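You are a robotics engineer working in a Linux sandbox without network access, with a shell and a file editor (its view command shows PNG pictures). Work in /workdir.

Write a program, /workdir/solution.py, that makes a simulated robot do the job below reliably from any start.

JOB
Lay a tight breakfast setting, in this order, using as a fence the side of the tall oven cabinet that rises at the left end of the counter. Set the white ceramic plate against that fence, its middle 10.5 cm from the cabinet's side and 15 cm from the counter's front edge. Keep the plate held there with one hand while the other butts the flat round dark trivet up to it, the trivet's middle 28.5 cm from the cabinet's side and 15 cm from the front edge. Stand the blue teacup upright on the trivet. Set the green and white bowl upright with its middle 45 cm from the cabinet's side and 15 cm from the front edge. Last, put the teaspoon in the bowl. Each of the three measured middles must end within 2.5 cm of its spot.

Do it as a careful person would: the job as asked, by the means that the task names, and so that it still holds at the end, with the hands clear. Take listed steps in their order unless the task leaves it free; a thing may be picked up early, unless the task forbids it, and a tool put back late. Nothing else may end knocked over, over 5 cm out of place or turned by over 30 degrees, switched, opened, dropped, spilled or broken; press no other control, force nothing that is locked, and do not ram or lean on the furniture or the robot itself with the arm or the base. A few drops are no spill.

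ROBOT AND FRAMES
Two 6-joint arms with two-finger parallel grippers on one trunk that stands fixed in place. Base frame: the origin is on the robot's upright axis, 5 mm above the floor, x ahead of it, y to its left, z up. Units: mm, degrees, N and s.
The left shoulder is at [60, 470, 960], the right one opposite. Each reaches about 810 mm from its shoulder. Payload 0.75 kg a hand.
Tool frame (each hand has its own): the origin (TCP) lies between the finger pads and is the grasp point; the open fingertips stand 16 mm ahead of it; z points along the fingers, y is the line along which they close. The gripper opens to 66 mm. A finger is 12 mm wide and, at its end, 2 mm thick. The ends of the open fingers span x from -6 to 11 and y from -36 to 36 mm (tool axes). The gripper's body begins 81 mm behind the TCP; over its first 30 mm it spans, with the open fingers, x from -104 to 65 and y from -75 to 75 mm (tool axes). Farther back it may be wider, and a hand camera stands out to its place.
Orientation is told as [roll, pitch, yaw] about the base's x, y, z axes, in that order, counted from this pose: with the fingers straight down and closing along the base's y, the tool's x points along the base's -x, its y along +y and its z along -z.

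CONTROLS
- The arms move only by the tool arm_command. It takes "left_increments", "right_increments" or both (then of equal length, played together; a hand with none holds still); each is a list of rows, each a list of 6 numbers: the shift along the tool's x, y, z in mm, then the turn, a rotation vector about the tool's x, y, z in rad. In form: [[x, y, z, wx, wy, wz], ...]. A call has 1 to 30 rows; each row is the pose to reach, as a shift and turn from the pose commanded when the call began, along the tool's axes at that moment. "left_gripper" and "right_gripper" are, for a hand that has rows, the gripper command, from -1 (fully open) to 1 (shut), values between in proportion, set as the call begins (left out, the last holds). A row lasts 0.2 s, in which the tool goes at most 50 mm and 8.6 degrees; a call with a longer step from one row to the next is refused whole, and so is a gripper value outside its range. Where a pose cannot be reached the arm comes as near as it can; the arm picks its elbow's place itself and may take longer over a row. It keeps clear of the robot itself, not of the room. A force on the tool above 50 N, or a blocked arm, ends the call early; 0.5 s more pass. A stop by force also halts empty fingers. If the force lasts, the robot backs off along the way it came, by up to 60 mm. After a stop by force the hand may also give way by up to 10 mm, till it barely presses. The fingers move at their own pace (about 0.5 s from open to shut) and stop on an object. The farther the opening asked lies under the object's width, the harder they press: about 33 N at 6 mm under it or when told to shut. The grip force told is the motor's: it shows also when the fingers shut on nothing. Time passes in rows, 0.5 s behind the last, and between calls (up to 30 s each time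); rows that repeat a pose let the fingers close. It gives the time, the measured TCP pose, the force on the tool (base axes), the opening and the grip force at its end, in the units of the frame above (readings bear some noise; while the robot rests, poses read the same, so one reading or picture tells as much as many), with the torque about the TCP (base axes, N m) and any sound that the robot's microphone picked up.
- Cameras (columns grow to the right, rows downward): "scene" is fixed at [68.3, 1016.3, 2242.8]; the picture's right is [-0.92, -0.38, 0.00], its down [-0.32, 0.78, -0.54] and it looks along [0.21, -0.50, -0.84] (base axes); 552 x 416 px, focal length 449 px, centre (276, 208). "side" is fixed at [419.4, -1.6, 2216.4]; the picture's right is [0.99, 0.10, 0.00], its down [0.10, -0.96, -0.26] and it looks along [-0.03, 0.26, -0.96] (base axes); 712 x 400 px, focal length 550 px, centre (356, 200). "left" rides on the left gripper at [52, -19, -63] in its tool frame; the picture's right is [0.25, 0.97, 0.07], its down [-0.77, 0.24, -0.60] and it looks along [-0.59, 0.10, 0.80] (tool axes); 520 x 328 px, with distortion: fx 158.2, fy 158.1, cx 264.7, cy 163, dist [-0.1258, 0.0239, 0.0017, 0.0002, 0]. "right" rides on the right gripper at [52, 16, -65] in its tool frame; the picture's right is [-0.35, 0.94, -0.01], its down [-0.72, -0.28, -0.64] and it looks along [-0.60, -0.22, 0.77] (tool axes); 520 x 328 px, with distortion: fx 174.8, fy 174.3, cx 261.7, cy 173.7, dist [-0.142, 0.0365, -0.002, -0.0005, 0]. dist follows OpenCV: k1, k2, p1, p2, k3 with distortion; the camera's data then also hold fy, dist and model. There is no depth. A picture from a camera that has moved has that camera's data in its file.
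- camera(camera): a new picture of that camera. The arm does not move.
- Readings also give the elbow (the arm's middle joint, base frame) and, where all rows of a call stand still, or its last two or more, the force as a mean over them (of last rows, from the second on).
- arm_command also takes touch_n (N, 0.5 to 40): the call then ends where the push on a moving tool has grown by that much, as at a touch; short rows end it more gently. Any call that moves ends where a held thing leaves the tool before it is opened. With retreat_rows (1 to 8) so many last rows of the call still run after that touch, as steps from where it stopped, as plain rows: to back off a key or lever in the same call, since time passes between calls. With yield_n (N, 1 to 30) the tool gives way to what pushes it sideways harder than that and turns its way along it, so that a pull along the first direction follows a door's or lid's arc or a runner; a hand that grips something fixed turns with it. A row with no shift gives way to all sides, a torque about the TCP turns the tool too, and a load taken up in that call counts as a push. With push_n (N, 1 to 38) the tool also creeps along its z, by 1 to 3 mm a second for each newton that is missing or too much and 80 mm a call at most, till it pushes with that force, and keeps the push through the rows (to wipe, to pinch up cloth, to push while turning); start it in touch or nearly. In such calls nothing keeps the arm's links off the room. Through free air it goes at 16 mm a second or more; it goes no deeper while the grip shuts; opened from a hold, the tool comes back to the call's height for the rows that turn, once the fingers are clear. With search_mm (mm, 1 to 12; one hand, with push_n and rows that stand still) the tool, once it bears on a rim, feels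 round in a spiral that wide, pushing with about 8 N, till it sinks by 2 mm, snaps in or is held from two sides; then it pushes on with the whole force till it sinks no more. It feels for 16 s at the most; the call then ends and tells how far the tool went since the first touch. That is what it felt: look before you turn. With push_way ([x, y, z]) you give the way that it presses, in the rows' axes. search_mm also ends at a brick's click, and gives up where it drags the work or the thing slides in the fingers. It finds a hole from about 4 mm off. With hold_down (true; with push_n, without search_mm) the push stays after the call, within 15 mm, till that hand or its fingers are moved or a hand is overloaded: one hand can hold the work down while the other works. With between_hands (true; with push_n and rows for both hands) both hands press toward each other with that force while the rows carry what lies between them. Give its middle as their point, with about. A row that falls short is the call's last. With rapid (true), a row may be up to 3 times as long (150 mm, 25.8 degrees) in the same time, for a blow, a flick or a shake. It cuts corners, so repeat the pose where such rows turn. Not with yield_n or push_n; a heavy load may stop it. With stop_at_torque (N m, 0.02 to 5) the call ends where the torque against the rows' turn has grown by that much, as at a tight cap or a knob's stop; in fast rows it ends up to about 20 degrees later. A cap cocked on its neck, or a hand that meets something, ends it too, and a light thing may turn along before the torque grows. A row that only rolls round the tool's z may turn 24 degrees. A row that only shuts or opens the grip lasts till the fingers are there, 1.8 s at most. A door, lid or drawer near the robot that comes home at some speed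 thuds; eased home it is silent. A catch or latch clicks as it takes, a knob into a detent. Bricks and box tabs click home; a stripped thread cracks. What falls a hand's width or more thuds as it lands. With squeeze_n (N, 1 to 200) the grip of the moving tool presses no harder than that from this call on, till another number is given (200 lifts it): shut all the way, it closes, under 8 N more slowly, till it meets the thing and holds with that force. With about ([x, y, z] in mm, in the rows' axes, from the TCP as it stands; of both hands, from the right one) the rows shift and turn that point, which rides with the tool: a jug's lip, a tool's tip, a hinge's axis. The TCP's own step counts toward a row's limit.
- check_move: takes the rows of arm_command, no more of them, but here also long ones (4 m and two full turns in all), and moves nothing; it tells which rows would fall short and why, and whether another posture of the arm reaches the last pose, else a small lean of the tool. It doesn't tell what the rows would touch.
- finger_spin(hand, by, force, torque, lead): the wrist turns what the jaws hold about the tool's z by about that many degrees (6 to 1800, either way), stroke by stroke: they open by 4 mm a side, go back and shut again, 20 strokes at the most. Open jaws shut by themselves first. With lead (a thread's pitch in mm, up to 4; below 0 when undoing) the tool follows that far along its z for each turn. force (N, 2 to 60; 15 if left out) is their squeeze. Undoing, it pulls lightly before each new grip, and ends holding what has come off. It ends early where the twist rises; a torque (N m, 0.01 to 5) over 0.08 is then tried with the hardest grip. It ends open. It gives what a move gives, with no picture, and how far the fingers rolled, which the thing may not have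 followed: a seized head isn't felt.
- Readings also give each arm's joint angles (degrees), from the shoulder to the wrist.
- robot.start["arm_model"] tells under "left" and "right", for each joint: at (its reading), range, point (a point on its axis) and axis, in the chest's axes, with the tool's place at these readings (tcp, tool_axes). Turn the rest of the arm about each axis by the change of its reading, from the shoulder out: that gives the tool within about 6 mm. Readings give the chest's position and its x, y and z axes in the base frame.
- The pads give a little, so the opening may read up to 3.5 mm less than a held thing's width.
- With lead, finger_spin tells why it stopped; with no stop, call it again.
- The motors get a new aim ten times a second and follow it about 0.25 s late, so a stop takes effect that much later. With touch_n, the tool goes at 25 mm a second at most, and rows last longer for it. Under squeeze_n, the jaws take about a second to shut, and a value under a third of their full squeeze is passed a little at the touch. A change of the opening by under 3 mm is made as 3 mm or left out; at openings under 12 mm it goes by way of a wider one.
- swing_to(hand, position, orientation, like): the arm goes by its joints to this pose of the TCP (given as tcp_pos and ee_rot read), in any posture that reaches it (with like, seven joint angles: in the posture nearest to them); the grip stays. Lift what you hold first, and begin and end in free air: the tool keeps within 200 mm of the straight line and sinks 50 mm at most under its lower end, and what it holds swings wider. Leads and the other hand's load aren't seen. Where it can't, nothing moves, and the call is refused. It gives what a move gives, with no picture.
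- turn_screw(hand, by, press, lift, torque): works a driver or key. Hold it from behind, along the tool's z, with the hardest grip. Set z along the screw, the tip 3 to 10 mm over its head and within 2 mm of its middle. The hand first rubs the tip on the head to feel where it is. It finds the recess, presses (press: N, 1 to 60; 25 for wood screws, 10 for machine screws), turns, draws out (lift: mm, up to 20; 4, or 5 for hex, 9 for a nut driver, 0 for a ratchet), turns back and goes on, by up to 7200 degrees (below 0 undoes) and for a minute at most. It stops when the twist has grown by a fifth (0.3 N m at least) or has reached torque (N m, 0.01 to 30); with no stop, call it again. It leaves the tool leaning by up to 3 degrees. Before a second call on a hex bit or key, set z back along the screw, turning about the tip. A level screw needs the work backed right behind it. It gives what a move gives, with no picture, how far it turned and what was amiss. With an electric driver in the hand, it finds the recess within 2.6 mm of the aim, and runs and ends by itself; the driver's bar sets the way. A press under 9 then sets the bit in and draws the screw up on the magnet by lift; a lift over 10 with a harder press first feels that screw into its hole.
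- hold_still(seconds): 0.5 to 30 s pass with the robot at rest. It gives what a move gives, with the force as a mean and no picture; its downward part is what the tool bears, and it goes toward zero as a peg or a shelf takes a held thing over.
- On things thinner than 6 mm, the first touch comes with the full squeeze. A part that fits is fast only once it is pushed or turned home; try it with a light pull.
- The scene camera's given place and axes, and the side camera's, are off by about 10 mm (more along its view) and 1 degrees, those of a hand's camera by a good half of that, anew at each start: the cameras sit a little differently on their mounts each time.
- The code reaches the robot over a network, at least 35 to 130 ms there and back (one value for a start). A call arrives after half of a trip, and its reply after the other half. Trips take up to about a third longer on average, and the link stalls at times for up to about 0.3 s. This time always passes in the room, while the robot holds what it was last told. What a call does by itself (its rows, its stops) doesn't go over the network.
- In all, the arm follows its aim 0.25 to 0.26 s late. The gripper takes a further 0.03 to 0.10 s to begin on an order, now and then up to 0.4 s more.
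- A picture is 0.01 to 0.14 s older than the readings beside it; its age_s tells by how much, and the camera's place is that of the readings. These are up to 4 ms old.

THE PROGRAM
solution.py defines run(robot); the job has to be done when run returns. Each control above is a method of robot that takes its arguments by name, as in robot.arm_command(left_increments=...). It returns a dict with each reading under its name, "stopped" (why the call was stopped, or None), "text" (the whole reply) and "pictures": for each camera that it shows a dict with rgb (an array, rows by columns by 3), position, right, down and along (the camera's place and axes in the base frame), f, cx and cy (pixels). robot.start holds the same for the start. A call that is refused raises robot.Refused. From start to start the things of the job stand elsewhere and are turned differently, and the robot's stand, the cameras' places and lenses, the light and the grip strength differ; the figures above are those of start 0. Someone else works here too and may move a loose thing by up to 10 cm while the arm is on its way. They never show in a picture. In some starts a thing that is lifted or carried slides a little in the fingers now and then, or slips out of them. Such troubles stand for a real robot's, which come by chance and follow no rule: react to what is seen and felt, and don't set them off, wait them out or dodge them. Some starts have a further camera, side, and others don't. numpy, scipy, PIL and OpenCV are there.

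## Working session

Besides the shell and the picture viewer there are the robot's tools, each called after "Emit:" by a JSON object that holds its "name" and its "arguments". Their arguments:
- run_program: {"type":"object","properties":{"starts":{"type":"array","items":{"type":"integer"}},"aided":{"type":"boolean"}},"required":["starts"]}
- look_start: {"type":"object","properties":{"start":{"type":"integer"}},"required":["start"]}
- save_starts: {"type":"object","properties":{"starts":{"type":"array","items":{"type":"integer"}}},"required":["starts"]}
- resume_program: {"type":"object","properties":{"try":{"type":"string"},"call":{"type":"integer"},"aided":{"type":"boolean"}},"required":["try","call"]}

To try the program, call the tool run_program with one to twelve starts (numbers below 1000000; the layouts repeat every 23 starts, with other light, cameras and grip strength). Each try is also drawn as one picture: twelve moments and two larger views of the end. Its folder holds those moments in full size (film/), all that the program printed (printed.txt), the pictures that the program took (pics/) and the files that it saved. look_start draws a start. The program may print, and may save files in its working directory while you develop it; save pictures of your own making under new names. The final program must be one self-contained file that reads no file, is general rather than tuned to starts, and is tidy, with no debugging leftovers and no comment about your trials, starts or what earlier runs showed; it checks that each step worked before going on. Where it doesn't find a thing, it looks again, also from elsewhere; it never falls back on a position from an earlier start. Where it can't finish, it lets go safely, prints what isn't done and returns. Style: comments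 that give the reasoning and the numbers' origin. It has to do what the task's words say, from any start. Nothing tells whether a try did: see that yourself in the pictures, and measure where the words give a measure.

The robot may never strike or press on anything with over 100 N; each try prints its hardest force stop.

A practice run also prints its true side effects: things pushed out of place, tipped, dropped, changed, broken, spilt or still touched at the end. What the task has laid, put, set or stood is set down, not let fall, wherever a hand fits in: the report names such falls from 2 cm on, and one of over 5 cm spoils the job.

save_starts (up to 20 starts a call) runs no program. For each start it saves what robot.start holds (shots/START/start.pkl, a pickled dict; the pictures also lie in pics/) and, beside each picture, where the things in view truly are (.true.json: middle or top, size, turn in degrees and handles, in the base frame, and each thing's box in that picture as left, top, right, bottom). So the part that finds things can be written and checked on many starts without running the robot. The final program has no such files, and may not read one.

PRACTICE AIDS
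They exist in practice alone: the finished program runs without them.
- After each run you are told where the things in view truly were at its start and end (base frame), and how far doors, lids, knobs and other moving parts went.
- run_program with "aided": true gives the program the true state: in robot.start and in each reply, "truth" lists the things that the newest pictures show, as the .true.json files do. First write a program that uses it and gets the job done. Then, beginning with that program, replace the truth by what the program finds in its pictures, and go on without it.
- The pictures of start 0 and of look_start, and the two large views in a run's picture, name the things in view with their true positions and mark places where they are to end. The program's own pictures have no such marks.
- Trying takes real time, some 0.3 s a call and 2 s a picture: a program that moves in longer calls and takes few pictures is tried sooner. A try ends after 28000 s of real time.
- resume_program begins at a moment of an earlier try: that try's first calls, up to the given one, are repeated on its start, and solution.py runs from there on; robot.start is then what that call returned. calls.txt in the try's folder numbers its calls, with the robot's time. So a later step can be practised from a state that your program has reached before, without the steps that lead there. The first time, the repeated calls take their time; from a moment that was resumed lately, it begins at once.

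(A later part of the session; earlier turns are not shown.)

```bash
cd /workdir/dev && wc -l p[0-9]_*.py && cat p0_head.py p1_view.py
```

```text
   80 p0_head.py
  313 p1_view.py
  219 p2_find.py
  171 p3_arm.py
   82 p4_plan.py
  242 p5_scene.py
  346 p6_job.py
 1453 total
import itertools
from dataclasses import dataclass, replace

import cv2
import numpy as np
from scipy import ndimage
from scipy.optimize import least_squares
from scipy.spatial.transform import Rotation

DEBUG = {}
UP = np.array([0.0, 0.0, 1.0])
FINGERS_DOWN = np.diag([-1.0, 1.0, -1.0])  # tool axes at roll = pitch = yaw = 0


class Setback(Exception):
    """An attempt went wrong, but another may succeed."""


class Trouble(Exception):
    """The job can't be finished."""


def unit(v):
    return np.asarray(v, float) / np.linalg.norm(v)


def heading(degrees):
    return np.array([np.cos(np.radians(degrees)), np.sin(np.radians(degrees)), 0.0])


def azimuth(v):
    return float(np.degrees(np.arctan2(v[1], v[0])))


def turn(axis, degrees):
    return Rotation.from_rotvec(unit(axis) * np.radians(degrees)).as_matrix()


def flat(v):
    return np.array([v[0], v[1], 0.0])


def apart(a, b):
    return float(np.hypot(a[0] - b[0], a[1] - b[1]))


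def pose(position, axes):
    matrix = np.eye(4)
    matrix[:3, :3], matrix[:3, 3] = axes, position
    return matrix


def shifted(matrix, by):
    return pose(matrix[:3, 3] + by, matrix[:3, :3])


def nudged(matrix, step):
    """The pose shifted by step[:3] (mm) and turned on the spot by step[3:] (degrees)."""
    spin = Rotation.from_rotvec(np.radians(step[3:])).as_matrix()
    return pose(matrix[:3, 3] + step[:3], spin @ matrix[:3, :3])


def difference(a, b):
    """The step that nudges pose b onto pose a."""
    spin = Rotation.from_matrix(a[:3, :3] @ b[:3, :3].T).as_rotvec()
    return np.r_[a[:3, 3] - b[:3, 3], np.degrees(spin)]


def apply(matrix, points):
    return np.asarray(points) @ matrix[:3, :3].T + matrix[:3, 3]


def blur(image, sigma):
    return cv2.GaussianBlur(image, (0, 0), sigma)


def disc(radius):
    return cv2.getStructuringElement(cv2.MORPH_ELLIPSE, (2 * int(radius) + 1,) * 2)


def crest(three):
    """Where the parabola through three neighbouring values is highest, from the middle one."""
    return np.clip((three[0] - three[2]) / (2 * (three[0] - 2 * three[1] + three[2]) - 1e-9), -1, 1)


class Grid:
    """A level raster in the base frame: rows run along x, columns along y."""

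    def __init__(self, low, high, cell):
        self.low, self.cell = np.array(low[:2], float), cell
        self.x, self.y = np.meshgrid(np.arange(low[0], high[0] + cell / 2, cell),
                                     np.arange(low[1], high[1] + cell / 2, cell), indexing="ij")
        self.shape = self.x.shape

    @classmethod
    def around(cls, middle, half, cell):
        return cls(np.asarray(middle) - half, np.asarray(middle) + half, cell)

    def points(self, z):
        return np.dstack([self.x, self.y, np.full(self.shape, z)])

    def distances(self, point):
        return np.hypot(self.x - point[0], self.y - point[1])

    def place(self, index):
        return self.low + self.cell * np.asarray(index, float)

    def peak(self, image):
        """An image's highest value, and its place to a fraction of a cell."""
        i, j = np.add(np.unravel_index(image[1:-1, 1:-1].argmax(), np.subtract(self.shape, 2)), 1)
        return float(image[i, j]), self.place((i + crest(image[i - 1:i + 2, j]), j + crest(image[i, j - 1:j + 2])))

    def sample(self, image, points):
        index = (np.asarray(points)[..., :2] - self.low) / self.cell
        return ndimage.map_coordinates(image, np.moveaxis(index, -1, 0), order=1, mode="nearest")


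# All that lies ahead of the robot and within either arm's reach.
AHEAD = Grid((120, -900), (1000, 1100), 2.0)


# The corners of the open fingertips that a hand's camera sees farthest out (tool axes).
TIP_CORNERS = np.array([[6.0, -34.0, 16.0], [6.0, 34.0, 16.0]])


class View:
    """One picture with its lens and pose.

    given is the pose that was told for what carries the camera (the tool, or a fixed camera
    itself), mount the camera's pose on it, and error the step from given to the truth.
    """

    def __init__(self, name, picture, tool=None):
        self.name, self.on_hand = name, tool is not None
        self.rgb = np.asarray(picture["rgb"], np.float32)
        self.focal = np.array([picture["f"], picture.get("fy", picture["f"])])
        self.centre = np.array([picture["cx"], picture["cy"]]) - 0.5  # pixel middles at integers
        self.dist = np.array(picture.get("dist", np.zeros(5)), float)
        axes = np.column_stack([picture["right"], picture["down"], picture["along"]])
        self.pose = pose(picture["position"], Rotation.from_matrix(axes).as_matrix())
        self.given = tool if self.on_hand else self.pose
        self.mount = np.linalg.inv(self.given) @ self.pose
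        self.error = np.zeros(6)
        self.white = np.log(np.percentile(self.rgb, 75, axis=(0, 1)) + 12)  # until the counter is known
        # The usual size of that error (mm and degrees), from the robot's description.
        self.doubt = np.repeat([4.0, 2.5] if self.on_hand else [10.0, 0.7], 3)

    def pose_with(self, error):
        return nudged(self.given, error) @ self.mount

    def correct(self, error):
        self.error, self.pose = error, self.pose_with(error)

    def project(self, points):
        """Pixels of base-frame points, and which of them fall in the picture."""
        local = (points - self.pose[:3, 3]) @ self.pose[:3, :3]
        depth = np.maximum(local[..., 2], 1.0)
        x, y = local[..., 0] / depth, local[..., 1] / depth
        k1, k2, p1, p2, k3 = self.dist
        r2 = x * x + y * y
        gain = 1 + r2 * (k1 + r2 * (k2 + r2 * k3))
        pixels = np.stack([x * gain + 2 * p1 * x * y + p2 * (r2 + 2 * x * x),
                           y * gain + 2 * p2 * x * y + p1 * (r2 + 2 * y * y)], -1)
        pixels = pixels * self.focal + self.centre
        # Far off the axis the lens polynomial folds back into the picture.
        seen = (r2 < 6) & (1 + r2 * (3 * k1 + 5 * k2 * r2) > 0.2) & (local[..., 2] > 1)
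        rows, columns = self.rgb.shape[:2]
        seen &= (pixels[..., 0] >= 0) & (pixels[..., 0] <= columns - 1)
        seen &= (pixels[..., 1] >= 0) & (pixels[..., 1] <= rows - 1)
        return pixels, seen

    def colours(self, points):
        """Log colours at a 2-D array of points; logs make contrast independent of the light."""
        pixels, seen = self.project(points)
        pixels = np.clip(pixels, -1, 4000).astype(np.float32)
        rgb = cv2.remap(self.rgb, pixels, None, cv2.INTER_CUBIC, borderMode=cv2.BORDER_REPLICATE)
        return np.log(np.maximum(rgb, 0) + 12), seen  # the offset quiets the grain in black

    def rays(self, points):
        """Unit directions to base-frame points, in the camera's own axes."""
        local = (points - self.pose[:3, 3]) @ self.pose[:3, :3]
        return local / np.linalg.norm(local, axis=-1, keepdims=True)

    def grain(self, points):
        """Roughly how many mm of a level surface one pixel covers at these points."""
        offset = points - self.pose[:3, 3]
        depth = np.maximum(offset @ self.pose[:3, 2], 1.0)
        slant = np.linalg.norm(offset, axis=-1) / np.maximum(-offset[..., 2], 1.0)
        return depth * slant / self.focal[0]


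def sight_fingertips(view, light):
    """The camera's shift (tool axes) that puts the ends of the two black shapes on the fingertips."""
    z, y = np.meshgrid(np.arange(-25, 65, 0.25), np.arange(-70, 70, 0.25), indexing="ij")
    plane = np.dstack([np.full(z.shape, TIP_CORNERS[0, 0]), y, z])
    pixels = view.project(apply(view.given, plane))[0].astype(np.float32)
    light = cv2.remap(light, pixels, None, cv2.INTER_LINEAR, borderValue=1)
    near_black = cv2.dilate((light < 0.36).astype(np.uint8), disc(8)) > 0  # shadows are only grey
    labels, _ = ndimage.label(near_black & (light < 0.55))
    fingers = sorted(set(labels[0]) - {0}, key=lambda label: -np.sum(labels[0] == label))[:2]
    if len(fingers) < 2 or np.isin(labels[-1], fingers).any():
        return None
    tips = [plane[(labels == f) & (z > z[labels == f].max() - 1)].mean(0) for f in fingers]
    camera = view.mount[:3, 3]
    rays = np.array([unit(tip - camera) for tip in sorted(tips, key=lambda tip: tip[1])])
    fit = least_squares(lambda error: np.cross(TIP_CORNERS - camera - error, rays).ravel(), np.zeros(3))
    return fit.x if np.abs(fit.fun).max() < 0.8 and np.linalg.norm(fit.x) < 35 else None


def mount_error(views):
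    """How far (tool axes) a hand's camera sits from its given place; None if it can't be told yet.

    The views show the open fingers, which are black in all of them. Something dark behind a finger
    makes it look longer, so the answer has to stand also without each pixel's lightest view.
    """
    lights = np.sort([view.rgb.max(2) / np.percentile(view.rgb.max(2), 80) for view in views], axis=0)
    errors = [sight_fingertips(views[-1], light) for light in lights[-2:]]
    errors = [error for error in errors if error is not None]
    return errors[1] if len(errors) == 2 and np.linalg.norm(errors[0] - errors[1]) < 2 else None


def on_level(camera, rays, z):
    """Where rays (in the axes of a camera pose) meet the height z."""
    ways = rays @ camera[:3, :3].T
    return camera[:3, 3] + ways * ((z - camera[2, 3]) / np.minimum(ways[..., 2:], -1e-3))


def speckles(view, z):
    """The counter's dark specks as this view shows them on AHEAD, and a weight for each cell.

    The smaller curvature of the brightness answers to spots, but not to edges or shadows.
    """
    points = AHEAD.points(z)
    colours, seen = view.colours(points)
    grey = blur(colours.mean(2), 2.0)
    a, b, c = (cv2.Sobel(grey, -1, *order) / 4 for order in ((2, 0), (1, 1), (0, 2)))
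    spots = (a + c) / 2 - np.hypot((a - c) / 2, b)
    grain = view.grain(points)
    seen &= grain < 7  # the specks are 3 to 10 mm across
    if seen.any():
        seen &= grey > np.percentile(grey[seen], 90) - 0.8  # not the black robot or the trivet
    seen = cv2.erode(seen.astype(np.float32), disc(4))
    spots = np.clip(spots, -0.0012, 0.0075)  # so that no single strong spot decides a match
    spots -= blur(spots * seen, 8) / np.maximum(blur(seen, 8), 1e-3)
    return 100 * spots * seen, (seen / np.maximum(grain, 1.5) ** 2).astype(np.float32)


def match_patches(new, known, search, half=17):
    """Cells of two speckle images that show the same patch of counter: two arrays of indices."""
    (image, weight), (reference, known_weight) = new, known
    size = 2 * half + 1
    filled = cv2.blur(((weight > 0) & (known_weight > 0)).astype(np.float32), (size, size))
    rim = half + search
    filled[:rim] = filled[-rim:] = filled[:, :rim] = filled[:, -rim:] = 0
    stride = int(np.clip(np.sqrt((filled > 0.6).sum() / 300), 6, half))
    here, there = [], []
    for i, j in np.argwhere(filled[::stride, ::stride] > 0.6) * stride:
        patch = image[i - half:i + half + 1, j - half:j + half + 1]
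        window = reference[i - rim:i + rim + 1, j - rim:j + rim + 1]
        score = cv2.matchTemplate(window, patch, cv2.TM_CCOEFF_NORMED)
        a, b = np.unravel_index(score.argmax(), score.shape)
        if 0.42 < score[a, b] and 0 < a < 2 * search and 0 < b < 2 * search:
            here.append((i, j))
            there.append((i + a - search + crest(score[a - 1:a + 2, b]),
                          j + b - search + crest(score[a, b - 1:b + 2])))
    return np.reshape(here, (-1, 2)).astype(float), np.reshape(there, (-1, 2))


class SpeckleMap:
    """The counter's speckle pattern, gathered from this start's pictures.

    Matching a picture to it gives the camera's true pose over the counter, and so the hand's.
    """

    def __init__(self, z):
        self.z = z
        self.bare, self.witnesses = np.zeros(AHEAD.shape, bool), []
        self.clear()

    def clear(self):
        self.total, self.weight = np.zeros((2, *AHEAD.shape), np.float32)

    def add(self, view):
        image, weight = speckles(view, self.z)
        self.total += image * weight
        self.weight += weight

    def confirm(self, view):
        """Mark as bare where this view and one from elsewhere show the same specks."""
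        image, _ = speckles(view, self.z)
        strength, eye = np.sqrt(blur(image * image, 6) + 0.003), view.pose[:3, 3]
        for other, other_strength, other_eye in self.witnesses:
            if np.linalg.norm(eye - other_eye) > 60:
                self.bare |= blur(image * other, 6) > 0.5 * strength * other_strength
        self.witnesses.append((image, strength, eye))

    def lift(self, index):
        return np.c_[AHEAD.place(index), np.full(len(index), self.z)]

    def align(self, view, guess, search):
        """One round of matching and pose fitting; gives the number of patches that agree."""
        known = self.total / np.maximum(self.weight, 1e-6), self.weight
        here, there = match_patches(speckles(view, self.z), known, search)
        if len(here) < 10:
            return 0
        _, agree = cv2.findHomography(here, there, cv2.RANSAC, 2.0 if search > 8 else 1.0)
        agree = agree.ravel() > 0
        if agree.sum() < 10:
            return 0
        rays, targets = view.rays(self.lift(here[agree])), self.lift(there[agree])
        weight = 1 / np.maximum(view.grain(targets), 1.0)[:, None]

        def misfit(error):
            miss = on_level(view.pose_with(error), rays, self.z) - targets
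            return np.r_[(miss[:, :2] * weight).ravel(), (error - guess) / view.doubt]

        fit = least_squares(misfit, view.error, loss="soft_l1")
        view.correct(fit.x)
        view.white = np.median(view.colours(targets[None])[0][0], axis=0)
        return int((np.hypot(*fit.fun[:-6].reshape(-1, 2).T) < 1.5).sum())

    def locate(self, view):
        """Correct the view's pose; False if the pattern isn't recognised in it."""
        guess, best = view.error, (0, view.error)
        for yaw in (0, 5, -5):  # patches only match while they are turned by a few degrees
            view.correct(guess + [0, 0, 0, 0, 0, yaw])
            count = self.align(view, guess, 28) and self.align(view, guess, 8) and self.align(view, guess, 3)
            if count > best[0] and (count >= 50 or np.all(np.abs(view.error - guess) < 5 * view.doubt)):
                best = count, view.error
            if best[0] >= 50:
                break
        view.count = best[0]
        view.correct(best[1] if best[0] >= 25 else guess)
        return best[0] >= 25

    def adjust(self, views):
        """Fit all poses and the counter's height together, so that their errors average out."""
        images = [speckles(view, self.z) for view in views]
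        pairs = []
        for a, b in itertools.combinations(range(len(views)), 2):
            here, there = (self.lift(index) for index in match_patches(images[a], images[b], 3))
            if len(here) >= 10:
                grain = np.hypot(views[a].grain(here), views[b].grain(there))[:, None]
                pairs.append((a, b, views[a].rays(here), views[b].rays(there), grain))
        if not pairs:
            return
        doubts = np.array([view.doubt for view in views])
        # One arm's error is much the same in all its views, so their spacing gives a good scale.
        alike = 0.85 * np.array([[a.name == b.name for a in views] for b in views]) + 0.15 * np.eye(len(views))
        unlikeliness = np.linalg.inv(np.linalg.cholesky(alike))
        mean_height = np.mean([view.pose[2, 3] for view in views]) - self.z

        def misfit(x):
            errors, z = x[:-1].reshape(-1, 6), x[-1]
            poses = [view.pose_with(error) for view, error in zip(views, errors)]
            # Dividing by the scale keeps the fit from shrinking the scene to shrink its misses.
            scale = (np.mean([p[2, 3] for p in poses]) - z) / mean_height
            miss = np.concatenate([(on_level(poses[a], ra, z) - on_level(poses[b], rb, z))[:, :2] / grain
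                                   for a, b, ra, rb, grain in pairs]).ravel() * 2 / scale
            return np.r_[miss / (1 + miss * miss) ** 0.35, (unlikeliness @ (errors / doubts)).ravel()]

        start = np.r_[np.ravel([view.error for view in views]), self.z]
        x = least_squares(misfit, start, x_scale="jac", max_nfev=40).x
        self.z = x[-1]
        self.clear()
        for view, error in zip(views, x[:-1].reshape(-1, 6)):
            view.correct(error)
            self.add(view)


def spot_trivet(view, z):
    """The trivet in one uncorrected view, as (score, place): a dark disc with light all round."""
    grid = Grid((150, -800), (850, 900), 4.0)
    colours, seen = view.colours(grid.points(z + 10))
    grey = np.where(seen, blur(colours.mean(2), 0.8), np.nan)
    pad = 32
    padded = np.pad(grey, pad, constant_values=np.nan)

    def at(radius, degrees):
        i, j = np.round(heading(degrees)[:2] * radius / grid.cell).astype(int) + pad
        return padded[i:i + grid.shape[0], j:j + grid.shape[1]]

    best = (0.0, np.zeros(3))
    for radius in (66, 75, 84):  # the height is only guessed, so the size is too
        votes = [np.clip((at(radius + 13, a) - np.fmax(at(radius - 13, a), at(radius / 3, a))) / 0.6, -0.5, 1)
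                 for a in range(0, 360, 15)]
        score = blur(np.nan_to_num(votes).mean(0), 1.0)
        index = np.unravel_index(score.argmax(), grid.shape)
        if score[index] > best[0]:
            best = float(score[index]), np.r_[grid.place(index), z]
    return best
```

```bash
cd /workdir/dev && cat p2_find.py
```

```text
@dataclass
class Thing:
    """Something seen: the middle of its foot, its size, and where its handle points."""
    place: np.ndarray
    radius: float
    height: float
    score: float
    handle: np.ndarray = None

    def lies_like(self, other):
        turned = self.height < 30 and self.handle is not None and self.handle @ other.handle < 0.97
        return apart(self.place, other.place) < 14 and not turned


@dataclass
class Counter:
    """The corner of the front edge and the fence, and the ways to the right and to the back."""
    corner: np.ndarray
    right: np.ndarray
    back: np.ndarray

    def at(self, from_fence, from_edge, height=0.0):
        return self.corner + from_fence * self.right + from_edge * self.back + height * UP

    def measure(self, points):
        return (points - self.corner) @ np.column_stack([self.right, self.back, UP])


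def correlate(image, kernel):
    return cv2.filter2D(np.ascontiguousarray(image, np.float32), -1, kernel.astype(np.float32))


def offsets(reach, cell):
    """A kernel's cells as complex numbers x + iy, in mm from its middle."""
    line = cell * np.arange(-int(reach / cell), int(reach / cell) + 1)
    return line[:, None] + 1j * line


def mean_over(image, mask):
    return correlate(image, mask / mask.sum())


def slope_of(image):
    return (cv2.Sobel(image, -1, 0, 1) + 1j * cv2.Sobel(image, -1, 1, 0)) / 8


def edges(view, grid, z):
    """A view laid on the height z: its edges, its log colours and where it shows anything.

    An edge is its slope squared as a complex number, so dark-to-light and light-to-dark count
    alike. Its strength levels off at about 1 % a cell, as white rims on the counter are faint.
    """
    colours, seen = view.colours(grid.points(z))
    colours = blur(colours, 0.9)
    square = (slope_of(colours) ** 2).mean(2)
    seen = cv2.erode(seen.astype(np.float32), disc(3))
    return square / (np.abs(square) + 0.012 ** 2) * seen, colours - view.white, seen


def darkness(colours):
    """0 for the counter and the crockery, 1 for the trivet and the robot."""
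    return np.clip((-0.55 - colours.max(-1)) / 0.35, 0, 1)


def blueness(colours):
    """0 for all that is grey, teal or black, 1 for the cup's glaze."""
    tint = np.minimum(colours[..., 2] - colours[..., 1], 0.7 * (colours[..., 2] - colours[..., 0]))
    return np.clip((tint - 0.2) / 0.15, 0, 1) * (colours[..., 2] > -1.1)


def find_line(slopes, shown, near, normal, span, length, yaws):
    """The first long, straight rise in brightness along normal: a point on it and its own normal.

    Lines farther out are drawers, floor tiles or panels.
    """
    distances, along = np.arange(*span, 1.0), np.arange(*length, 3.0)
    normals = [turn(UP, yaw) @ normal for yaw in np.arange(-yaws, yaws + 0.1, 0.25)]
    scores = []
    for n in normals:
        points = near + distances[:, None, None] * n + along[:, None] * np.cross(n, UP)
        rise = (AHEAD.sample(slopes, points) * complex(n[0], -n[1])).real
        scores.append(rise.mean(1) / (AHEAD.sample(shown, points).mean(1) + 0.5))
    scores = scores - ndimage.grey_opening(scores, (1, 15)).clip(0) / 2  # shadows set in more gently
    row = np.max(scores, axis=1).argmax()
    profile = scores[row]
    peaks = (profile == ndimage.maximum_filter1d(profile, 13)) & (profile > max(0.15, 0.6 * profile.max()))
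    DEBUG.setdefault('line', []).append((profile[peaks.argmax()], profile[:max(1,peaks.argmax()-12)].max(), profile.max()))
    return (near + distances[peaks.argmax()] * normals[row], normals[row]) if peaks.any() else None


def find_counter(views, z, trivet):
    """The front edge is where its light chamfer begins; the fence where the top turns dark."""
    slopes, shown = np.zeros(AHEAD.shape, complex), np.zeros(AHEAD.shape)
    for view in views:
        colours, seen = view.colours(AHEAD.points(z))
        seen = cv2.erode(seen * (1 - darkness(blur(colours, 2) - view.white)), disc(2))
        slope = slope_of(blur(colours.mean(2), 0.9))
        slopes += seen * slope / np.hypot(np.abs(slope), 0.04)
        shown += seen
    # The light band's outer end shows best, but with the front face it lies up to 15 mm too far out.
    outer = find_line(-slopes, shown, np.r_[trivet[:2], z], heading(180), (0, 260), (-250, 450), 14)
    if outer is None:
        return None
    edge = find_line(slopes, shown, *outer, (-26, 4), (-250, 450), 2) or (outer[0] - 7 * outer[1], outer[1])
    back = -edge[1]
    fence = find_line(-slopes, shown, edge[0], np.cross(UP, back), (200, 750), (0, 330), 1)
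    return fence and Counter(fence[0] - 2 * back, np.cross(back, UP), back)


# Rim radius and height. Bowls come in several sizes, about 0.91 times as high as their radius.
RIMS = {"plate": [(r, 20.0) for r in (95.0, 97.0, 99.0, 101.0, 103.0)],
        "trivet": [(r, 9.0) for r in (72.0, 75.0, 78.0)],
        "cup": [(r, 62.0 * r / 42) for r in (40.0, 42.0, 44.0)],
        "bowl": [(r, 0.91 * r) for r in np.arange(65.0, 84, 2)],
        "jar": [(0.265 * height, height) for height in np.arange(113.0, 141, 3)]}


def looks_like(name, colours, seen, radius, cell):
    """From 0 to 1: whether the colours in and round a rim of this radius suit the thing."""
    away = np.abs(offsets(radius + 32, cell))
    inside, around = away < radius - 8, (away > radius + 2) & (away < radius + 32)
    if name == "trivet":
        dark = mean_over(darkness(colours) * seen, inside) / (mean_over(seen, inside) + 0.02)
        return np.clip((dark - 0.2) / 0.4, 0, 1)  # the cup may cover a third of it
    if name == "jar":  # the honey jar's lid is golden
        return mean_over(np.clip((colours[..., 0] - colours[..., 2] - 0.25) / 0.2, 0, 1) * seen, inside)
    plain = 1 - mean_over(np.clip(np.ptp(colours, axis=2) / 0.2 - 1.5, 0, 1) * seen, inside)
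    if name == "cup":
        return plain * np.clip(0.4 + mean_over(blueness(colours) * seen, around) / 0.03, 0, 1)
    return plain


def find_round(name, views, z, grid, allowed):
    """The best fitting rim of this kind of thing, standing on the height z, in all views at once."""
    best = None
    for radius, height in RIMS[name]:
        spokes = offsets(radius + 6, grid.cell)
        ring = np.exp(-0.5 * ((np.abs(spokes) - radius) / 1.6) ** 2)
        kernel = ring / ring.sum() * np.exp(2j * np.angle(spokes))
        fit, shown = 0.0, 0.35  # a glimpse of a third of a rim shall count as half a find
        for view in views:
            field, colours, seen = edges(view, grid, z + height)
            if name != "trivet":
                seen = seen * (1 - cv2.erode(darkness(colours), disc(2)))
            rim = correlate(field.real * seen, kernel.real) + correlate(field.imag * seen, kernel.imag)
            fit = fit + rim * looks_like(name, colours, seen, radius, grid.cell)
            shown = shown + mean_over(seen, ring)
        score, place = grid.peak(allowed * fit / shown)
        DEBUG[name] = fit / shown if best is None else np.maximum(DEBUG[name], fit / shown)
        if best is None or score > best.score:
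            best = Thing(np.r_[place, z], radius, height, score)
    return best


def find_handle(views, cup):
    """Where the cup's handle points: the side on which there is blue beside the cup's outline."""
    ways = np.array([heading(a) for a in range(0, 360, 5)])
    loop = np.array([(50, 52), (58, 52), (65, 46), (66, 38), (62, 28), (54, 21)])  # radius, height
    points = cup.place + ways[:, None] * loop[:, :1] + loop[:, 1:] * UP
    votes = np.zeros(len(ways))
    for view in views:
        colours, seen = view.colours(points)
        colours -= view.white
        blue, eye = blueness(colours), view.pose[:3, 3]
        for share in np.linspace(0, 1, 7):  # sight lines that meet the cup itself tell nothing
            middle = cup.place + share * cup.height * UP
            crossing = eye + (points - eye) * ((middle[2] - eye[2]) / (points[..., 2:] - eye[2]))
            seen &= np.linalg.norm(crossing - middle, axis=-1) > cup.radius * (0.85 + 0.25 * share)
        votes += (seen * (blue - 0.4 * (1 - blue) * (1 - darkness(colours)))).sum(1)
    return ways[ndimage.gaussian_filter1d(votes, 1.5, mode="wrap").argmax()]


def spoon_in_bowl(view, bowl):
    """Whether the bowl's smooth floor shows the dark reflections of the spoon's head."""
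    grid, eye = Grid.around(bowl.place, 90, 2.0), view.pose[:3, 3]
    points = grid.points(bowl.place[2] + 15)
    colours, seen = view.colours(points)
    at_rim = eye + (points - eye) * (bowl.place[2] + bowl.height - eye[2]) / (points[..., 2:] - eye[2])
    seen &= np.linalg.norm((at_rim - bowl.place)[..., :2], axis=2) < bowl.radius - 10
    seen &= cv2.dilate(cv2.erode(darkness(colours - view.white), disc(7)), disc(14)) < 0.5  # not the robot
    seen &= grid.distances(bowl.place) < 48
    dark = cv2.morphologyEx(blur(colours.mean(2), 0.6), cv2.MORPH_BLACKHAT, disc(9)) > 0.3
    return (seen & dark).sum() * grid.cell ** 2 > 600  # the head covers about 1000 square mm


def find_spoon(views, z, grid, allowed):
    """The spoon: an oval head and a thin handle that both stand out from what lies beside them."""
    total, shown = 0.0, 0.2
    for view in views:
        colours, seen = view.colours(grid.points(z + 6))
        seen = seen * (1 - cv2.dilate(cv2.erode(darkness(colours - view.white), disc(7)), disc(10)))
        grey = np.clip(blur(colours.mean(2), 0.6) * 80 - 195, 0, 255).astype(np.uint8)
        ground = np.maximum(cv2.medianBlur(grey, 31), (view.white.mean() - 0.35) * 80 - 195)
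        below = (ground.astype(np.float32) - grey) / 80
        total = total + seen * np.clip(np.maximum(below, -below - 0.05) / 0.25, 0, 1)
        shown = shown + seen
    contrast = total / shown

    def rate(length, yaw):
        cells = offsets(length / 2 + 20, grid.cell) * np.exp(-1j * np.radians(yaw)) * 140 / length
        along, across = cells.real, cells.imag  # for a 140 mm spoon, whose head is 44 by 29 mm
        oval = np.hypot((along + 48) / 22, across / 14.5)
        halo = (oval > 1.25) & (oval < 1.75)
        head = mean_over(contrast, oval < 1) - np.maximum.reduce(
            [mean_over(contrast, halo & side) for side in (across > 8, across < -8, along < -68)])
        stem = (along > -20) & (along < 68)
        flanks = [mean_over(contrast, stem & (np.abs(across - side) < 4)) for side in (-12, 12)]
        handle = mean_over(contrast, stem & (np.abs(across) < 3.5)) - np.maximum(*flanks)
        M = np.sqrt(np.maximum(head, 0) * np.maximum(handle, 0))
        DEBUG['spoon'] = np.maximum(DEBUG['spoon'], M)
        score, place = grid.peak(allowed * np.sqrt(np.maximum(head, 0) * np.maximum(handle, 0)))
        return Thing(np.r_[place, z], length / 2, 14.0, score, heading(yaw))

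    DEBUG['spoon'] = 0
    rough = max((rate(140, yaw) for yaw in range(0, 360, 6)), key=lambda spoon: spoon.score)
    return max((rate(length, azimuth(rough.handle) + yaw) for length in (130, 140, 150) for yaw in (-2, 0, 2)),
               key=lambda spoon: spoon.score)
```

```bash
cd /workdir/dev && cat p3_arm.py p4_plan.py
```

```text
UPPER_ARM, FOREARM, HAND = 305.9, 300.0, 199.8  # link lengths, from the arm's model
WIDE_OPEN = 66.0
# When an arm that is straighter than this (degrees of elbow bend; empty and with a load) is drawn in,
# the robot can take its joints' friction for a push of 50 N, and stops.
EASY_BEND, LOADED_BEND = 34, 50


def attitude(toward, tilt, roll=0.0):
    """Tool axes with the fingers leaning by tilt toward an azimuth, and rolled about themselves."""
    return Rotation.from_euler("ZYZ", [toward, -tilt, roll], degrees=True).as_matrix() @ FINGERS_DOWN


def backed_off(tool, by):
    return shifted(tool, -by * tool[:3, 2])


class Arm:
    """One arm. Goals are true poses over the counter; readings are off from them by self.error."""

    def __init__(self, robot, name):
        self.robot, self.name = robot, name
        self.side = 1 if name == "left" else -1
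        self.shoulder = np.array([60.0, 470.0 * self.side, 960.0])
        self.error = np.zeros(6)
        self.mount_error = None
        self.sag = np.zeros(3)  # what waist, shoulder and elbow are found to lag beyond the usual
        self.empty_sag = None  # while the fingers are shut: the same, before they took up their load
        self.stops = 0
        self.take(robot.start)
        self.aim = self.read  # the commanded pose, from which a call's rows are counted

    def take(self, reply):
        axes = Rotation.from_euler("xyz", reply[self.name + "_ee_rot"], degrees=True).as_matrix()
        self.read = pose(reply[self.name + "_tcp_pos"], axes @ FINGERS_DOWN)
        self.opening = reply[self.name + "_opening"]

    @property
    def tool(self):
        return nudged(self.read, self.error)

    @property
    def holding(self):
        return 0.8 < self.opening < 20  # rims and the spoon's handle are 2 to 8 mm thick

    def joints(self, read):
        """Waist, upper arm (from upright) and elbow bend in degrees; a bend of 0 is out of reach."""
        wrist = backed_off(read, HAND)[:3, 3] - self.shoulder
        far = np.linalg.norm(wrist)
        at_shoulder = np.arccos(np.clip((UPPER_ARM ** 2 + far ** 2 - FOREARM ** 2) / (2 * UPPER_ARM * far), -1, 1))
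        bend = np.arccos(np.clip((far ** 2 - UPPER_ARM ** 2 - FOREARM ** 2) / (2 * UPPER_ARM * FOREARM), -1, 1))
        return np.degrees([np.arctan2(wrist[1], wrist[0]), np.arccos(wrist[2] / far) - at_shoulder, bend])

    def forearm(self, joints):
        """The forearm's pose: its origin is the elbow, and its z runs to the wrist."""
        waist, upper, bend = joints
        above, below = Rotation.from_euler("ZY", [[waist, upper], [waist, upper + bend]], degrees=True).as_matrix()
        return pose(self.shoulder + UPPER_ARM * above[:, 2], below)

    def split(self, read):
        """A pose as position, lean and yaw, the yaw within the half turn that the wrist has each way."""
        axis = np.cross(-UP, read[:3, 2])
        lean = axis / max(np.linalg.norm(axis), 1e-9) * np.arccos(np.clip(-read[2, 2], -1, 1))
        yaw = azimuth(-Rotation.from_rotvec(-lean).apply(read[:3, 0]))
        waist = self.joints(read)[0]
        return np.r_[read[:3, 3], np.degrees(lean), waist + (yaw - waist + 180) % 360 - 180]

    def path(self, begin, end, pace):
        """Poses along a straight line, easing in and out, at most pace mm and 6.5 degrees apart."""
        begin = self.split(begin)
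        change = self.split(end) - begin
        count = int(1.5 * max(np.linalg.norm(change[:3]) / pace, np.linalg.norm(change[3:]) / 6.5)) + 3
        shares = np.arange(1, count + 1) / count
        for share in shares * shares * (3 - 2 * shares):
            step = begin + share * change
            yield share, nudged(pose(step[:3], attitude(step[6], 0)), np.r_[0, 0, 0, step[3:6]])

    def swung(self, read, by):
        """Where the tool gets from this pose if waist, shoulder and elbow turn by so much."""
        joints = self.joints(read)
        return self.forearm(joints + by) @ np.linalg.inv(self.forearm(joints)) @ read

    def lag(self, joints):
        """Degrees that these joints stay behind their aim: one part always, one against their motion.

        Both grow with the arm's weight on the shoulder; the figures are fitted to moves in free air.
        """
        load = 0.5 * np.sin(np.radians(joints[1])) + 0.35 * np.sin(np.radians(joints[1] + joints[2]))
        return self.sag + [0, 0.55 - 2.3 * load, 0], np.array([0.15, 0.52 + load, 0.4])

    def leading(self, read, drag):
        """The aim that the arm follows to this pose; drag is each joint's friction, from -1 to 1."""
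        sag, friction = self.lag(self.joints(read))
        return self.swung(read, sag + drag * friction)

    def stroke(self, goal, pace, start=None):
        """Move straight to the goal, aiming ahead by the joints' lag; gives their drag at the end.

        A hand that presses on something gives its last goal as start, so that the push stays on.
        """
        begin = self.read if start is None else nudged(start, -self.error)
        joints = self.joints(begin)
        sag, friction = self.lag(joints)
        drag = np.clip((self.joints(self.aim) - joints - sag) / friction, -1, 1)
        excess, aims = difference(self.aim, self.leading(begin, drag)), []
        for share, step in self.path(begin, nudged(goal, -self.error), pace):
            before, joints = joints, self.joints(step)
            drag = np.clip(drag + np.clip(8 * (joints - before), -0.9, 0.9) / friction, -1, 1)
            aims.append(nudged(self.leading(step, drag), (1 - share) * excess))
        for first in range(0, len(aims), 30):
            self.command(aims[first:first + 30])
        return drag

    def move(self, goal, pace=32.0):
        """A stroke through free air, which shows how far each joint really sags."""
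        drag = self.stroke(goal, pace)
        miss = self.joints(nudged(goal, -self.error)) - self.joints(self.read)
        if np.abs(miss).max() > 5:  # no load does that: the robot has set its aim anew
            self.aim = self.leading(self.read, drag)
        else:
            self.sag = self.sag + 0.6 * miss

    def settle(self, goal, pace=32.0):
        for _ in range(5):
            self.move(goal, pace)
            if np.linalg.norm(difference(goal, self.tool)[:3]) < 3:
                break

    def press(self, goal, pace, deeper=6):
        """A stroke that may meet resistance: what the soft joints leave undone is asked for once more."""
        self.stroke(goal, pace)
        missing = difference(goal, self.tool)[:3]
        if np.linalg.norm(missing) > 4:
            self.stroke(shifted(goal, missing.clip([-10, -10, -deeper], 10)), 4, goal)

    def lower(self, goal):
        """Set a load down, in steps, for the arm sags differently on the way down."""
        for height in (16, 6):
            self.move(shifted(goal, height * UP), 12)
        self.press(shifted(goal, -3 * UP), 9)

    def reaches(self, tool, bend):
        return self.joints(nudged(tool, -self.error))[2] > bend

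    def eased(self, tool, bend=EASY_BEND, lean=1.0):
        """The pose drawn in, and leaned outward by lean degrees a mm, until the elbow has this bend."""
        out = unit(flat(tool[:3, 3] - self.shoulder))
        for _ in range(60):
            if not self.reaches(tool, bend):
                tool = nudged(tool, np.r_[-out, lean * np.cross(out, UP)])
        return tool

    def grip(self, opening, squeeze=200):
        if self.empty_sag is not None:
            self.sag = self.empty_sag
        self.empty_sag = None if opening else self.sag
        self.command([self.aim], squeeze_n=squeeze, **{self.name + "_gripper": 1 - 2 * opening / WIDE_OPEN})

    def command(self, aims, **options):
        steps = [np.linalg.inv(self.aim) @ aim for aim in aims]
        rows = [np.round(np.r_[step[:3, 3], Rotation.from_matrix(step[:3, :3]).as_rotvec()], 5).tolist()
                for step in steps]
        reply = self.robot.arm_command(**{self.name + "_increments": rows}, **options)
        self.take(reply)
        self.aim = self.read if reply["stopped"] else aims[-1]
        if reply["stopped"]:
            problem = f"the {self.name} arm was {reply['stopped'].split(';')[0]}"
            # An arm that keeps meeting things has a wrong idea of the room; a slip doesn't count.
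            self.stops += "held thing" not in problem
            raise (Setback if self.stops < 4 else Trouble)(problem)


# The hand as balls (tool x, y, z and radius): palm, finger rail, the bulky housing, camera, wrist.
HAND_BALLS = np.array([[0, 0, -115, 38], [0, 52, -102, 26], [0, -52, -102, 26], [-55, 0, -108, 30],
                       [-92, 0, -105, 30], [42, 0, -80, 23], [0, 0, -160, 38], [0, 0, -200, 45]], float)
TALLEST = 230.0  # the tallest of the other things on the counter, a canister
TRAVEL = 165.0  # the TCP's height on the way: over boxes and jars, the wrist under the wall cabinets


def finger_balls(opening):
    return np.array([[3, side * (opening / 2 + out), z, radius] for side in (1, -1)
                     for out, z, radius in ((1, 10, 4), (6, -12, 10), (12, -42, 17))], float)


class Planner:
    """Chooses among ways to do a thing by reach, joint limits and room round the hand."""

    def __init__(self, scene, name=None):
        self.counter, self.things, self.misses = scene.counter, scene.things, scene.misses
        self.room, self.name = scene.room(), name
        self.balls = np.vstack([finger_balls(OPENINGS.get(name, WIDE_OPEN)), HAND_BALLS])

    def has_room(self, place):
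        """Whether the thing could stand there, all on the counter and clear of the others."""
        radius = self.things[self.name].radius
        gaps = [apart(place, thing.place) - thing.radius for name, thing in self.things.items() if name != self.name]
        return min(*gaps, AHEAD.sample(self.room, [place])[0], self.counter.measure(place)[1] + 20) > radius + 20

    def free_places(self):
        return filter(self.has_room, (self.counter.at(u, v) for u in range(420, 760, 40) for v in (100, 150)))

    def cost(self, arm, tool, moved=False):
        """How awkward a pose is; infinite if it can't be reached or would hit something."""
        read = nudged(tool, -arm.error)
        joints = arm.joints(read)
        if joints[2] > 155 or not arm.reaches(shifted(tool, 12 * UP), bend=12):
            return np.inf
        forearm = arm.forearm(joints)
        twist, pitch, roll = Rotation.from_matrix(forearm[:3, :3].T @ read[:3, :3]).as_euler("ZYZ", degrees=True)
        if abs(twist) > 120 or pitch > 120 or abs(roll) > 160:
            return np.inf
        strain = np.maximum([1.5 * (36 - joints[2]), 20 - pitch, abs(roll) / 4 - 25], 0).sum() + abs(roll) / 30

        points = np.vstack([apply(tool, self.balls[:, :3]), apply(forearm, np.arange(0, FOREARM, 50)[:, None] * UP)])
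        radii = np.r_[self.balls[:, 3], np.full(len(points) - len(self.balls), 40.0)]
        u, v, h = self.counter.measure(points).T
        gaps = [2 * (np.hypot(np.minimum(v, 0), np.maximum(h, 0)) - radii)[6:],  # heights are well known
                np.hypot(np.maximum(u, 0), np.minimum(v + 25, 0)) - radii]  # dials stand out from the oven
        for name, thing in self.things.items():
            beside = np.linalg.norm((points - thing.place)[:, :2], axis=1) - thing.radius
            gap = np.hypot(np.maximum(beside, 0), np.maximum(points[:, 2] - thing.place[2] - thing.height, 0)) - radii
            if not (moved and name == self.name):
                gaps.append(gap[6:])
            if name not in (self.name, "spoon") and (name, self.name) != ("bowl", "spoon"):
                gaps.append(3 * gap[:6])  # the fingers are placed more exactly than the rest
        gap = np.concatenate(gaps).min()
        if gap < 0:
            return np.inf
        doubtful = (np.maximum(AHEAD.sample(self.room, points), h - TALLEST) - radii).min()
        strain += 25 * sum(np.linalg.norm(difference(tool, miss)) < 12 for miss in self.misses)
        return strain + 2 * max(20 - gap, 0) + 0.7 * max(20 - doubtful, 0)

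    def choose(self, arms, starts, ends):
        """The best (arm, start, end), or None.

        starts lists (dislike, pose) for taking hold, and ends(pose) does the same for letting go.
        """
        rated = [(dislike + self.cost(arm, start), arm, start) for dislike, start in starts for arm in arms]
        # A hand that is already turned for one way shall not change to another for a trifle.
        rated = [(cost + min(np.linalg.norm(difference(start, arm.tool)[3:]), 60) / 6, arm, start)
                 for cost, arm, start in rated if cost < np.inf]
        least, best = np.inf, None
        for cost, arm, start in sorted(rated, key=lambda option: option[0]):
            if cost >= least:
                break
            for dislike, end in ends(start):
                if cost + dislike < least:
                    total = cost + dislike + self.cost(arm, end, moved=True)
                    if total < least:
                        least, best = total, (arm, start, end)
        DEBUG['cost'] = least
        return best
```

```bash
cd /workdir/dev && cat p5_scene.py
```

```text
# Scores under which a find is more likely some other thing's edge.
SURE = {"plate": 0.45, "trivet": 0.42, "cup": 0.3, "bowl": 0.45, "spoon": 0.33, "jar": 0.3}


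class Scene:
    """What the robot knows of the counter and the things on it, and its ways of looking."""

    def __init__(self, robot, arms):
        self.robot, self.arms = robot, arms
        self.fixed = [name for name in ("side", "scene") if name in robot.start["pictures"]]
        self.map = SpeckleMap(900.0)  # a worktop's usual height, until the pictures tell better
        self.located = []
        self.open_views = {arm.name: [] for arm in arms}
        self.counter, self.things = None, {}
        self.misses = []  # tool poses in which taking hold went wrong
        self.vacated = np.zeros(AHEAD.shape, bool)

    def fixed_views(self):
        return [View(name, self.robot.camera(camera=name)["pictures"][name]) for name in self.fixed]

    def hand_view(self, arm):
        arm.take(self.robot.hold_still(seconds=0.5))  # the picture lags the readings
        view = View(arm.name, self.robot.camera(camera=arm.name)["pictures"][arm.name], arm.read)
        if arm.mount_error is None and arm.opening > WIDE_OPEN - 1:
            self.open_views[arm.name].append(view)
            arm.mount_error = mount_error(self.open_views[arm.name])
        if arm.mount_error is not None:
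            view.mount = shifted(view.mount, arm.mount_error)
        view.correct(arm.error)
        return view

    def park(self, arm):
        """Hold the hand before the chest, clear of the counter and looking across it."""
        self.travel(arm, pose([175, 250 * arm.side, 1150], attitude(-55 * arm.side, 0)))

    def travel(self, arm, goal):
        """Go up, across and down, unless the goal is close by."""
        change = difference(goal, arm.tool)
        if np.linalg.norm(change[:2]) > 45 or np.linalg.norm(change[3:]) > 25:
            for tool in (arm.tool, goal):
                rise = self.map.z + TRAVEL - tool[2, 3]
                if rise > 10:
                    arm.move(arm.eased(shifted(tool, rise * UP)))
        if np.linalg.norm(change) > 12:
            arm.move(goal)

    def get_ready(self, arm):
        """From a start that may be low or beside the cabinet: back first, then up and across."""
        x, y, z = arm.read[:3, 3]
        out = y * arm.side
        if out > 330:
            if z < 1000:
                arm.move(pose([min(x, 185), y, 1000], arm.read[:3, :3]))
            x = 150 if out > 560 else 190
            arm.move(pose([x, y, max(z, 1000)], arm.read[:3, :3]))
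            inward = attitude(-80 * arm.side, 0)  # turns the bulky housing away from the cabinet
            arm.move(pose([x, y, 1130], inward))
            if out > 500:
                arm.move(pose([175, arm.shoulder[1], 1130], inward))
        self.park(arm)
        arm.grip(WIDE_OPEN)

    def rough_trivet(self):
        """A first idea of where the work is: the place of the trivet on which the views agree most."""
        spots = [spot_trivet(view, self.map.z) for view in self.fixed_views()]
        for ahead, inward, toward in ((0, 0, 55), (40, 70, 15), (40, 70, -25)):
            for arm in self.arms:
                arm.move(pose([175 + ahead, (250 - inward) * arm.side, 1150], attitude(-toward * arm.side, ahead / 3)))
                spots.append(spot_trivet(self.hand_view(arm), self.map.z))
                self.park(arm)
            groups = [[(score, other) for score, other in spots if score > 0.7 and np.linalg.norm(other - place) < 90]
                      for _, place in spots]
            best = max(groups, key=lambda group: sum(score - 0.65 for score, _ in group))
            if len(best) > 1 or best and best[0][0] > 0.93:
                return np.mean([place for _, place in best], axis=0)
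        raise Trouble("the trivet is nowhere to be seen")

    def survey_from(self, arm, place, yaw):
        """Add a picture from over this place to the map; False if the arm can't get there."""
        toward = azimuth(place - arm.shoulder)

        def over(tilt):
            return pose(np.r_[place[:2], self.map.z + 180], attitude(toward, tilt, yaw - toward))

        tilts = [tilt for tilt in range(0, 35, 5) if arm.reaches(over(tilt), bend=30)]
        if not tilts:
            return False
        for more in (18, 32, 9, 42, 25, 0):  # over something dark the fingertips don't show: vary what is behind them
            if arm.mount_error is None:
                arm.move(over(tilts[0] + more))
                self.hand_view(arm)
        if arm.mount_error is None:
            raise Trouble(f"the {arm.name} hand's fingertips can't be made out in its pictures")
        arm.move(over(tilts[0]))
        view = self.hand_view(arm)
        if not self.located:
            self.map.add(view)
        self.include(view)
        return True

    def include(self, view):
        if self.map.locate(view):
            self.located.append(view)
            self.map.adjust(self.located)

    def survey(self):
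        """Map the counter, find its front edge and the fence, and see where everything is."""
        left, right = self.arms
        for arm in self.arms:
            self.get_ready(arm)
        trivet, fixed = self.rough_trivet(), self.fixed_views()
        for arm in (right, left):  # each view overlaps those before it
            if self.survey_from(arm, trivet + [-40, -130, 0], 0):
                self.survey_from(arm, trivet + [-70, -250, 0], 0)
                break
        self.park(right)
        for leftward in (20, 120):
            self.survey_from(left, trivet + [-60, leftward, 0], 0)
        for leftward, yaw in ((215, 45), (260, 20), (290, 60)):  # turned to the cabinet, but well short of it
            self.survey_from(left, trivet + [-45, leftward, 0], yaw)
            for view in fixed:
                if view not in self.located:
                    self.include(view)
            self.counter = find_counter(self.located, self.map.z, trivet)
            if self.counter and sum(view.name == left.name for view in self.located) > 1:
                break
        if self.counter is None:
            raise Trouble("the counter's front edge and the cabinet's side can't be made out")
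        for view in self.located:
            self.map.confirm(view)
            for arm in self.arms:
                if arm.name == view.name:
                    arm.error = view.error
        for name in ("trivet", "plate", "bowl", "cup", "jar", "spoon"):
            self.find(name, self.located)

    def look(self, arm):
        """New pictures from this hand and the fixed cameras; they also tell where the hand truly is."""
        view = self.hand_view(arm)
        view.doubt /= 2  # the error of the arm's last view is a good guess
        if self.map.locate(view):
            arm.error = view.error
            self.map.confirm(view)
            self.map.add(view)
        views = [view]
        for view in self.fixed_views():
            for earlier in self.located:
                if earlier.name == view.name:
                    view.correct(earlier.error)
                    view.white = earlier.white
                    views.append(view)
        return views

    def on_counter(self, point):
        return np.r_[point[:2], self.map.z]

    def room(self):
        """For each cell of AHEAD, how far it is from where some other thing may stand.

        That is wherever a jar would fit and no bare counter was seen.
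        """
        unknown = ~(self.map.bare | self.vacated) & (self.counter.measure(AHEAD.points(0.0))[..., 1] > 20)
        unknown = cv2.morphologyEx(unknown.astype(np.uint8), cv2.MORPH_OPEN, disc(30 / AHEAD.cell))
        outside, inside = (ndimage.distance_transform_edt(side, AHEAD.cell) for side in (1 - unknown, unknown))
        return outside - inside - 15  # specks beside a thing make so much of its foot look bare

    def find(self, name, views, near=None):
        """Seek a thing round a place and at its height, or all over the counter, and remember it."""
        if near is None:
            corners = np.array([self.counter.at(u, v) for u in (-20, 950) for v in (-40, 500)])
            grid, z = Grid(corners.min(0), corners.max(0), 2.0), self.map.z
            u, v, _ = np.moveaxis(self.counter.measure(grid.points(z)), 2, 0)
            allowed = 1.0 * ((u > 40) & (v > 10) & (v < 450))
        else:
            grid, z = Grid.around(near, 250, 2.0), near[2]
            away = grid.distances(near)
            allowed = (away < 130) * np.clip(2 - away / 40, 1, 1.5)  # less proof will do just where it should be
        for other, thing in self.things.items():
            if other != name and {other, name} <= {"plate", "trivet", "bowl"}:
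                allowed *= grid.distances(thing.place) > 60
        # To the distant cameras alone, even the robot's elbow can pass for the trivet.
        allowed *= np.any([view.on_hand & view.project(grid.points(z))[1] for view in views], axis=0)
        bowl = self.things.get("bowl")
        if name != "spoon":
            thing = find_round(name, views, z, grid, allowed)
        elif bowl and near is not None and apart(near, bowl.place) < 100 and any(spoon_in_bowl(v, bowl) for v in views):
            thing = Thing(bowl.place, 0.0, 0.0, 1.0)
        else:  # where a jar stands, its label can look like a spoon
            thing = find_spoon(views, self.map.z, grid, allowed * (AHEAD.sample(self.room(), grid.points(z)) > -30))
        DEBUG['found'] = thing
        if thing.score < SURE[name]:
            return None
        if name == "cup":
            thing.handle = find_handle(views, thing)
        self.things[name] = thing
        self.vacated |= AHEAD.distances(thing.place) < thing.radius * (name != "spoon")
        return thing

    def recheck(self, name, views):
        """Like find, for a thing at rest: a few mm of difference are the measuring's, not a move."""
        before = self.things[name]
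        thing = views and self.find(name, views, before.place)
        if thing and apart(thing.place, before.place) < 10:
            thing = self.things[name] = before
        return thing

    def bring(self, arm, goal, arms):
        """Bring one of these arms to the goal, once the other is out of its way."""
        for other in arms:
            if other is not arm:
                self.park(other)
        self.travel(arm, goal)

    def look_at(self, place, arms):
        """Look at a place from above with whichever of these hands gets there best."""
        toward = [azimuth(place - arm.shoulder) for arm in arms]
        axes = [(tilt / 5 + abs(roll) / 10, attitude(a, tilt, roll))
                for a in toward for tilt in range(0, 55, 10) for roll in (0, 35, -35)]
        options = [(dislike, pose(place + a[:, 2] * TRAVEL / a[2, 2], a)) for dislike, a in axes]
        choice = Planner(self).choose(arms, options, lambda tool: [(0, tool)])
        if choice is None:
            return []
        self.bring(*choice[:2], arms)
        return self.look(choice[0])

    def seek(self, name, near, arms, views=None):
        """Find a thing that should be near a place; if it isn't there, look all along the counter."""
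        self.things.pop(name, None)
        places = [self.counter.at(u, v) for u in (250, 450, 650, 800) for v in (130, 300)]
        if near is not None:
            thing = views and self.find(name, views, near)
            if thing:
                return thing
            places = [near] + sorted(places, key=lambda place: apart(place, near))
        for place in places:
            views = self.look_at(self.on_counter(place), arms)
            thing = views and (place is near and self.find(name, views, near) or self.find(name, views))
            if thing:
                return thing
        raise Setback(f"the {name} is nowhere to be seen")
```

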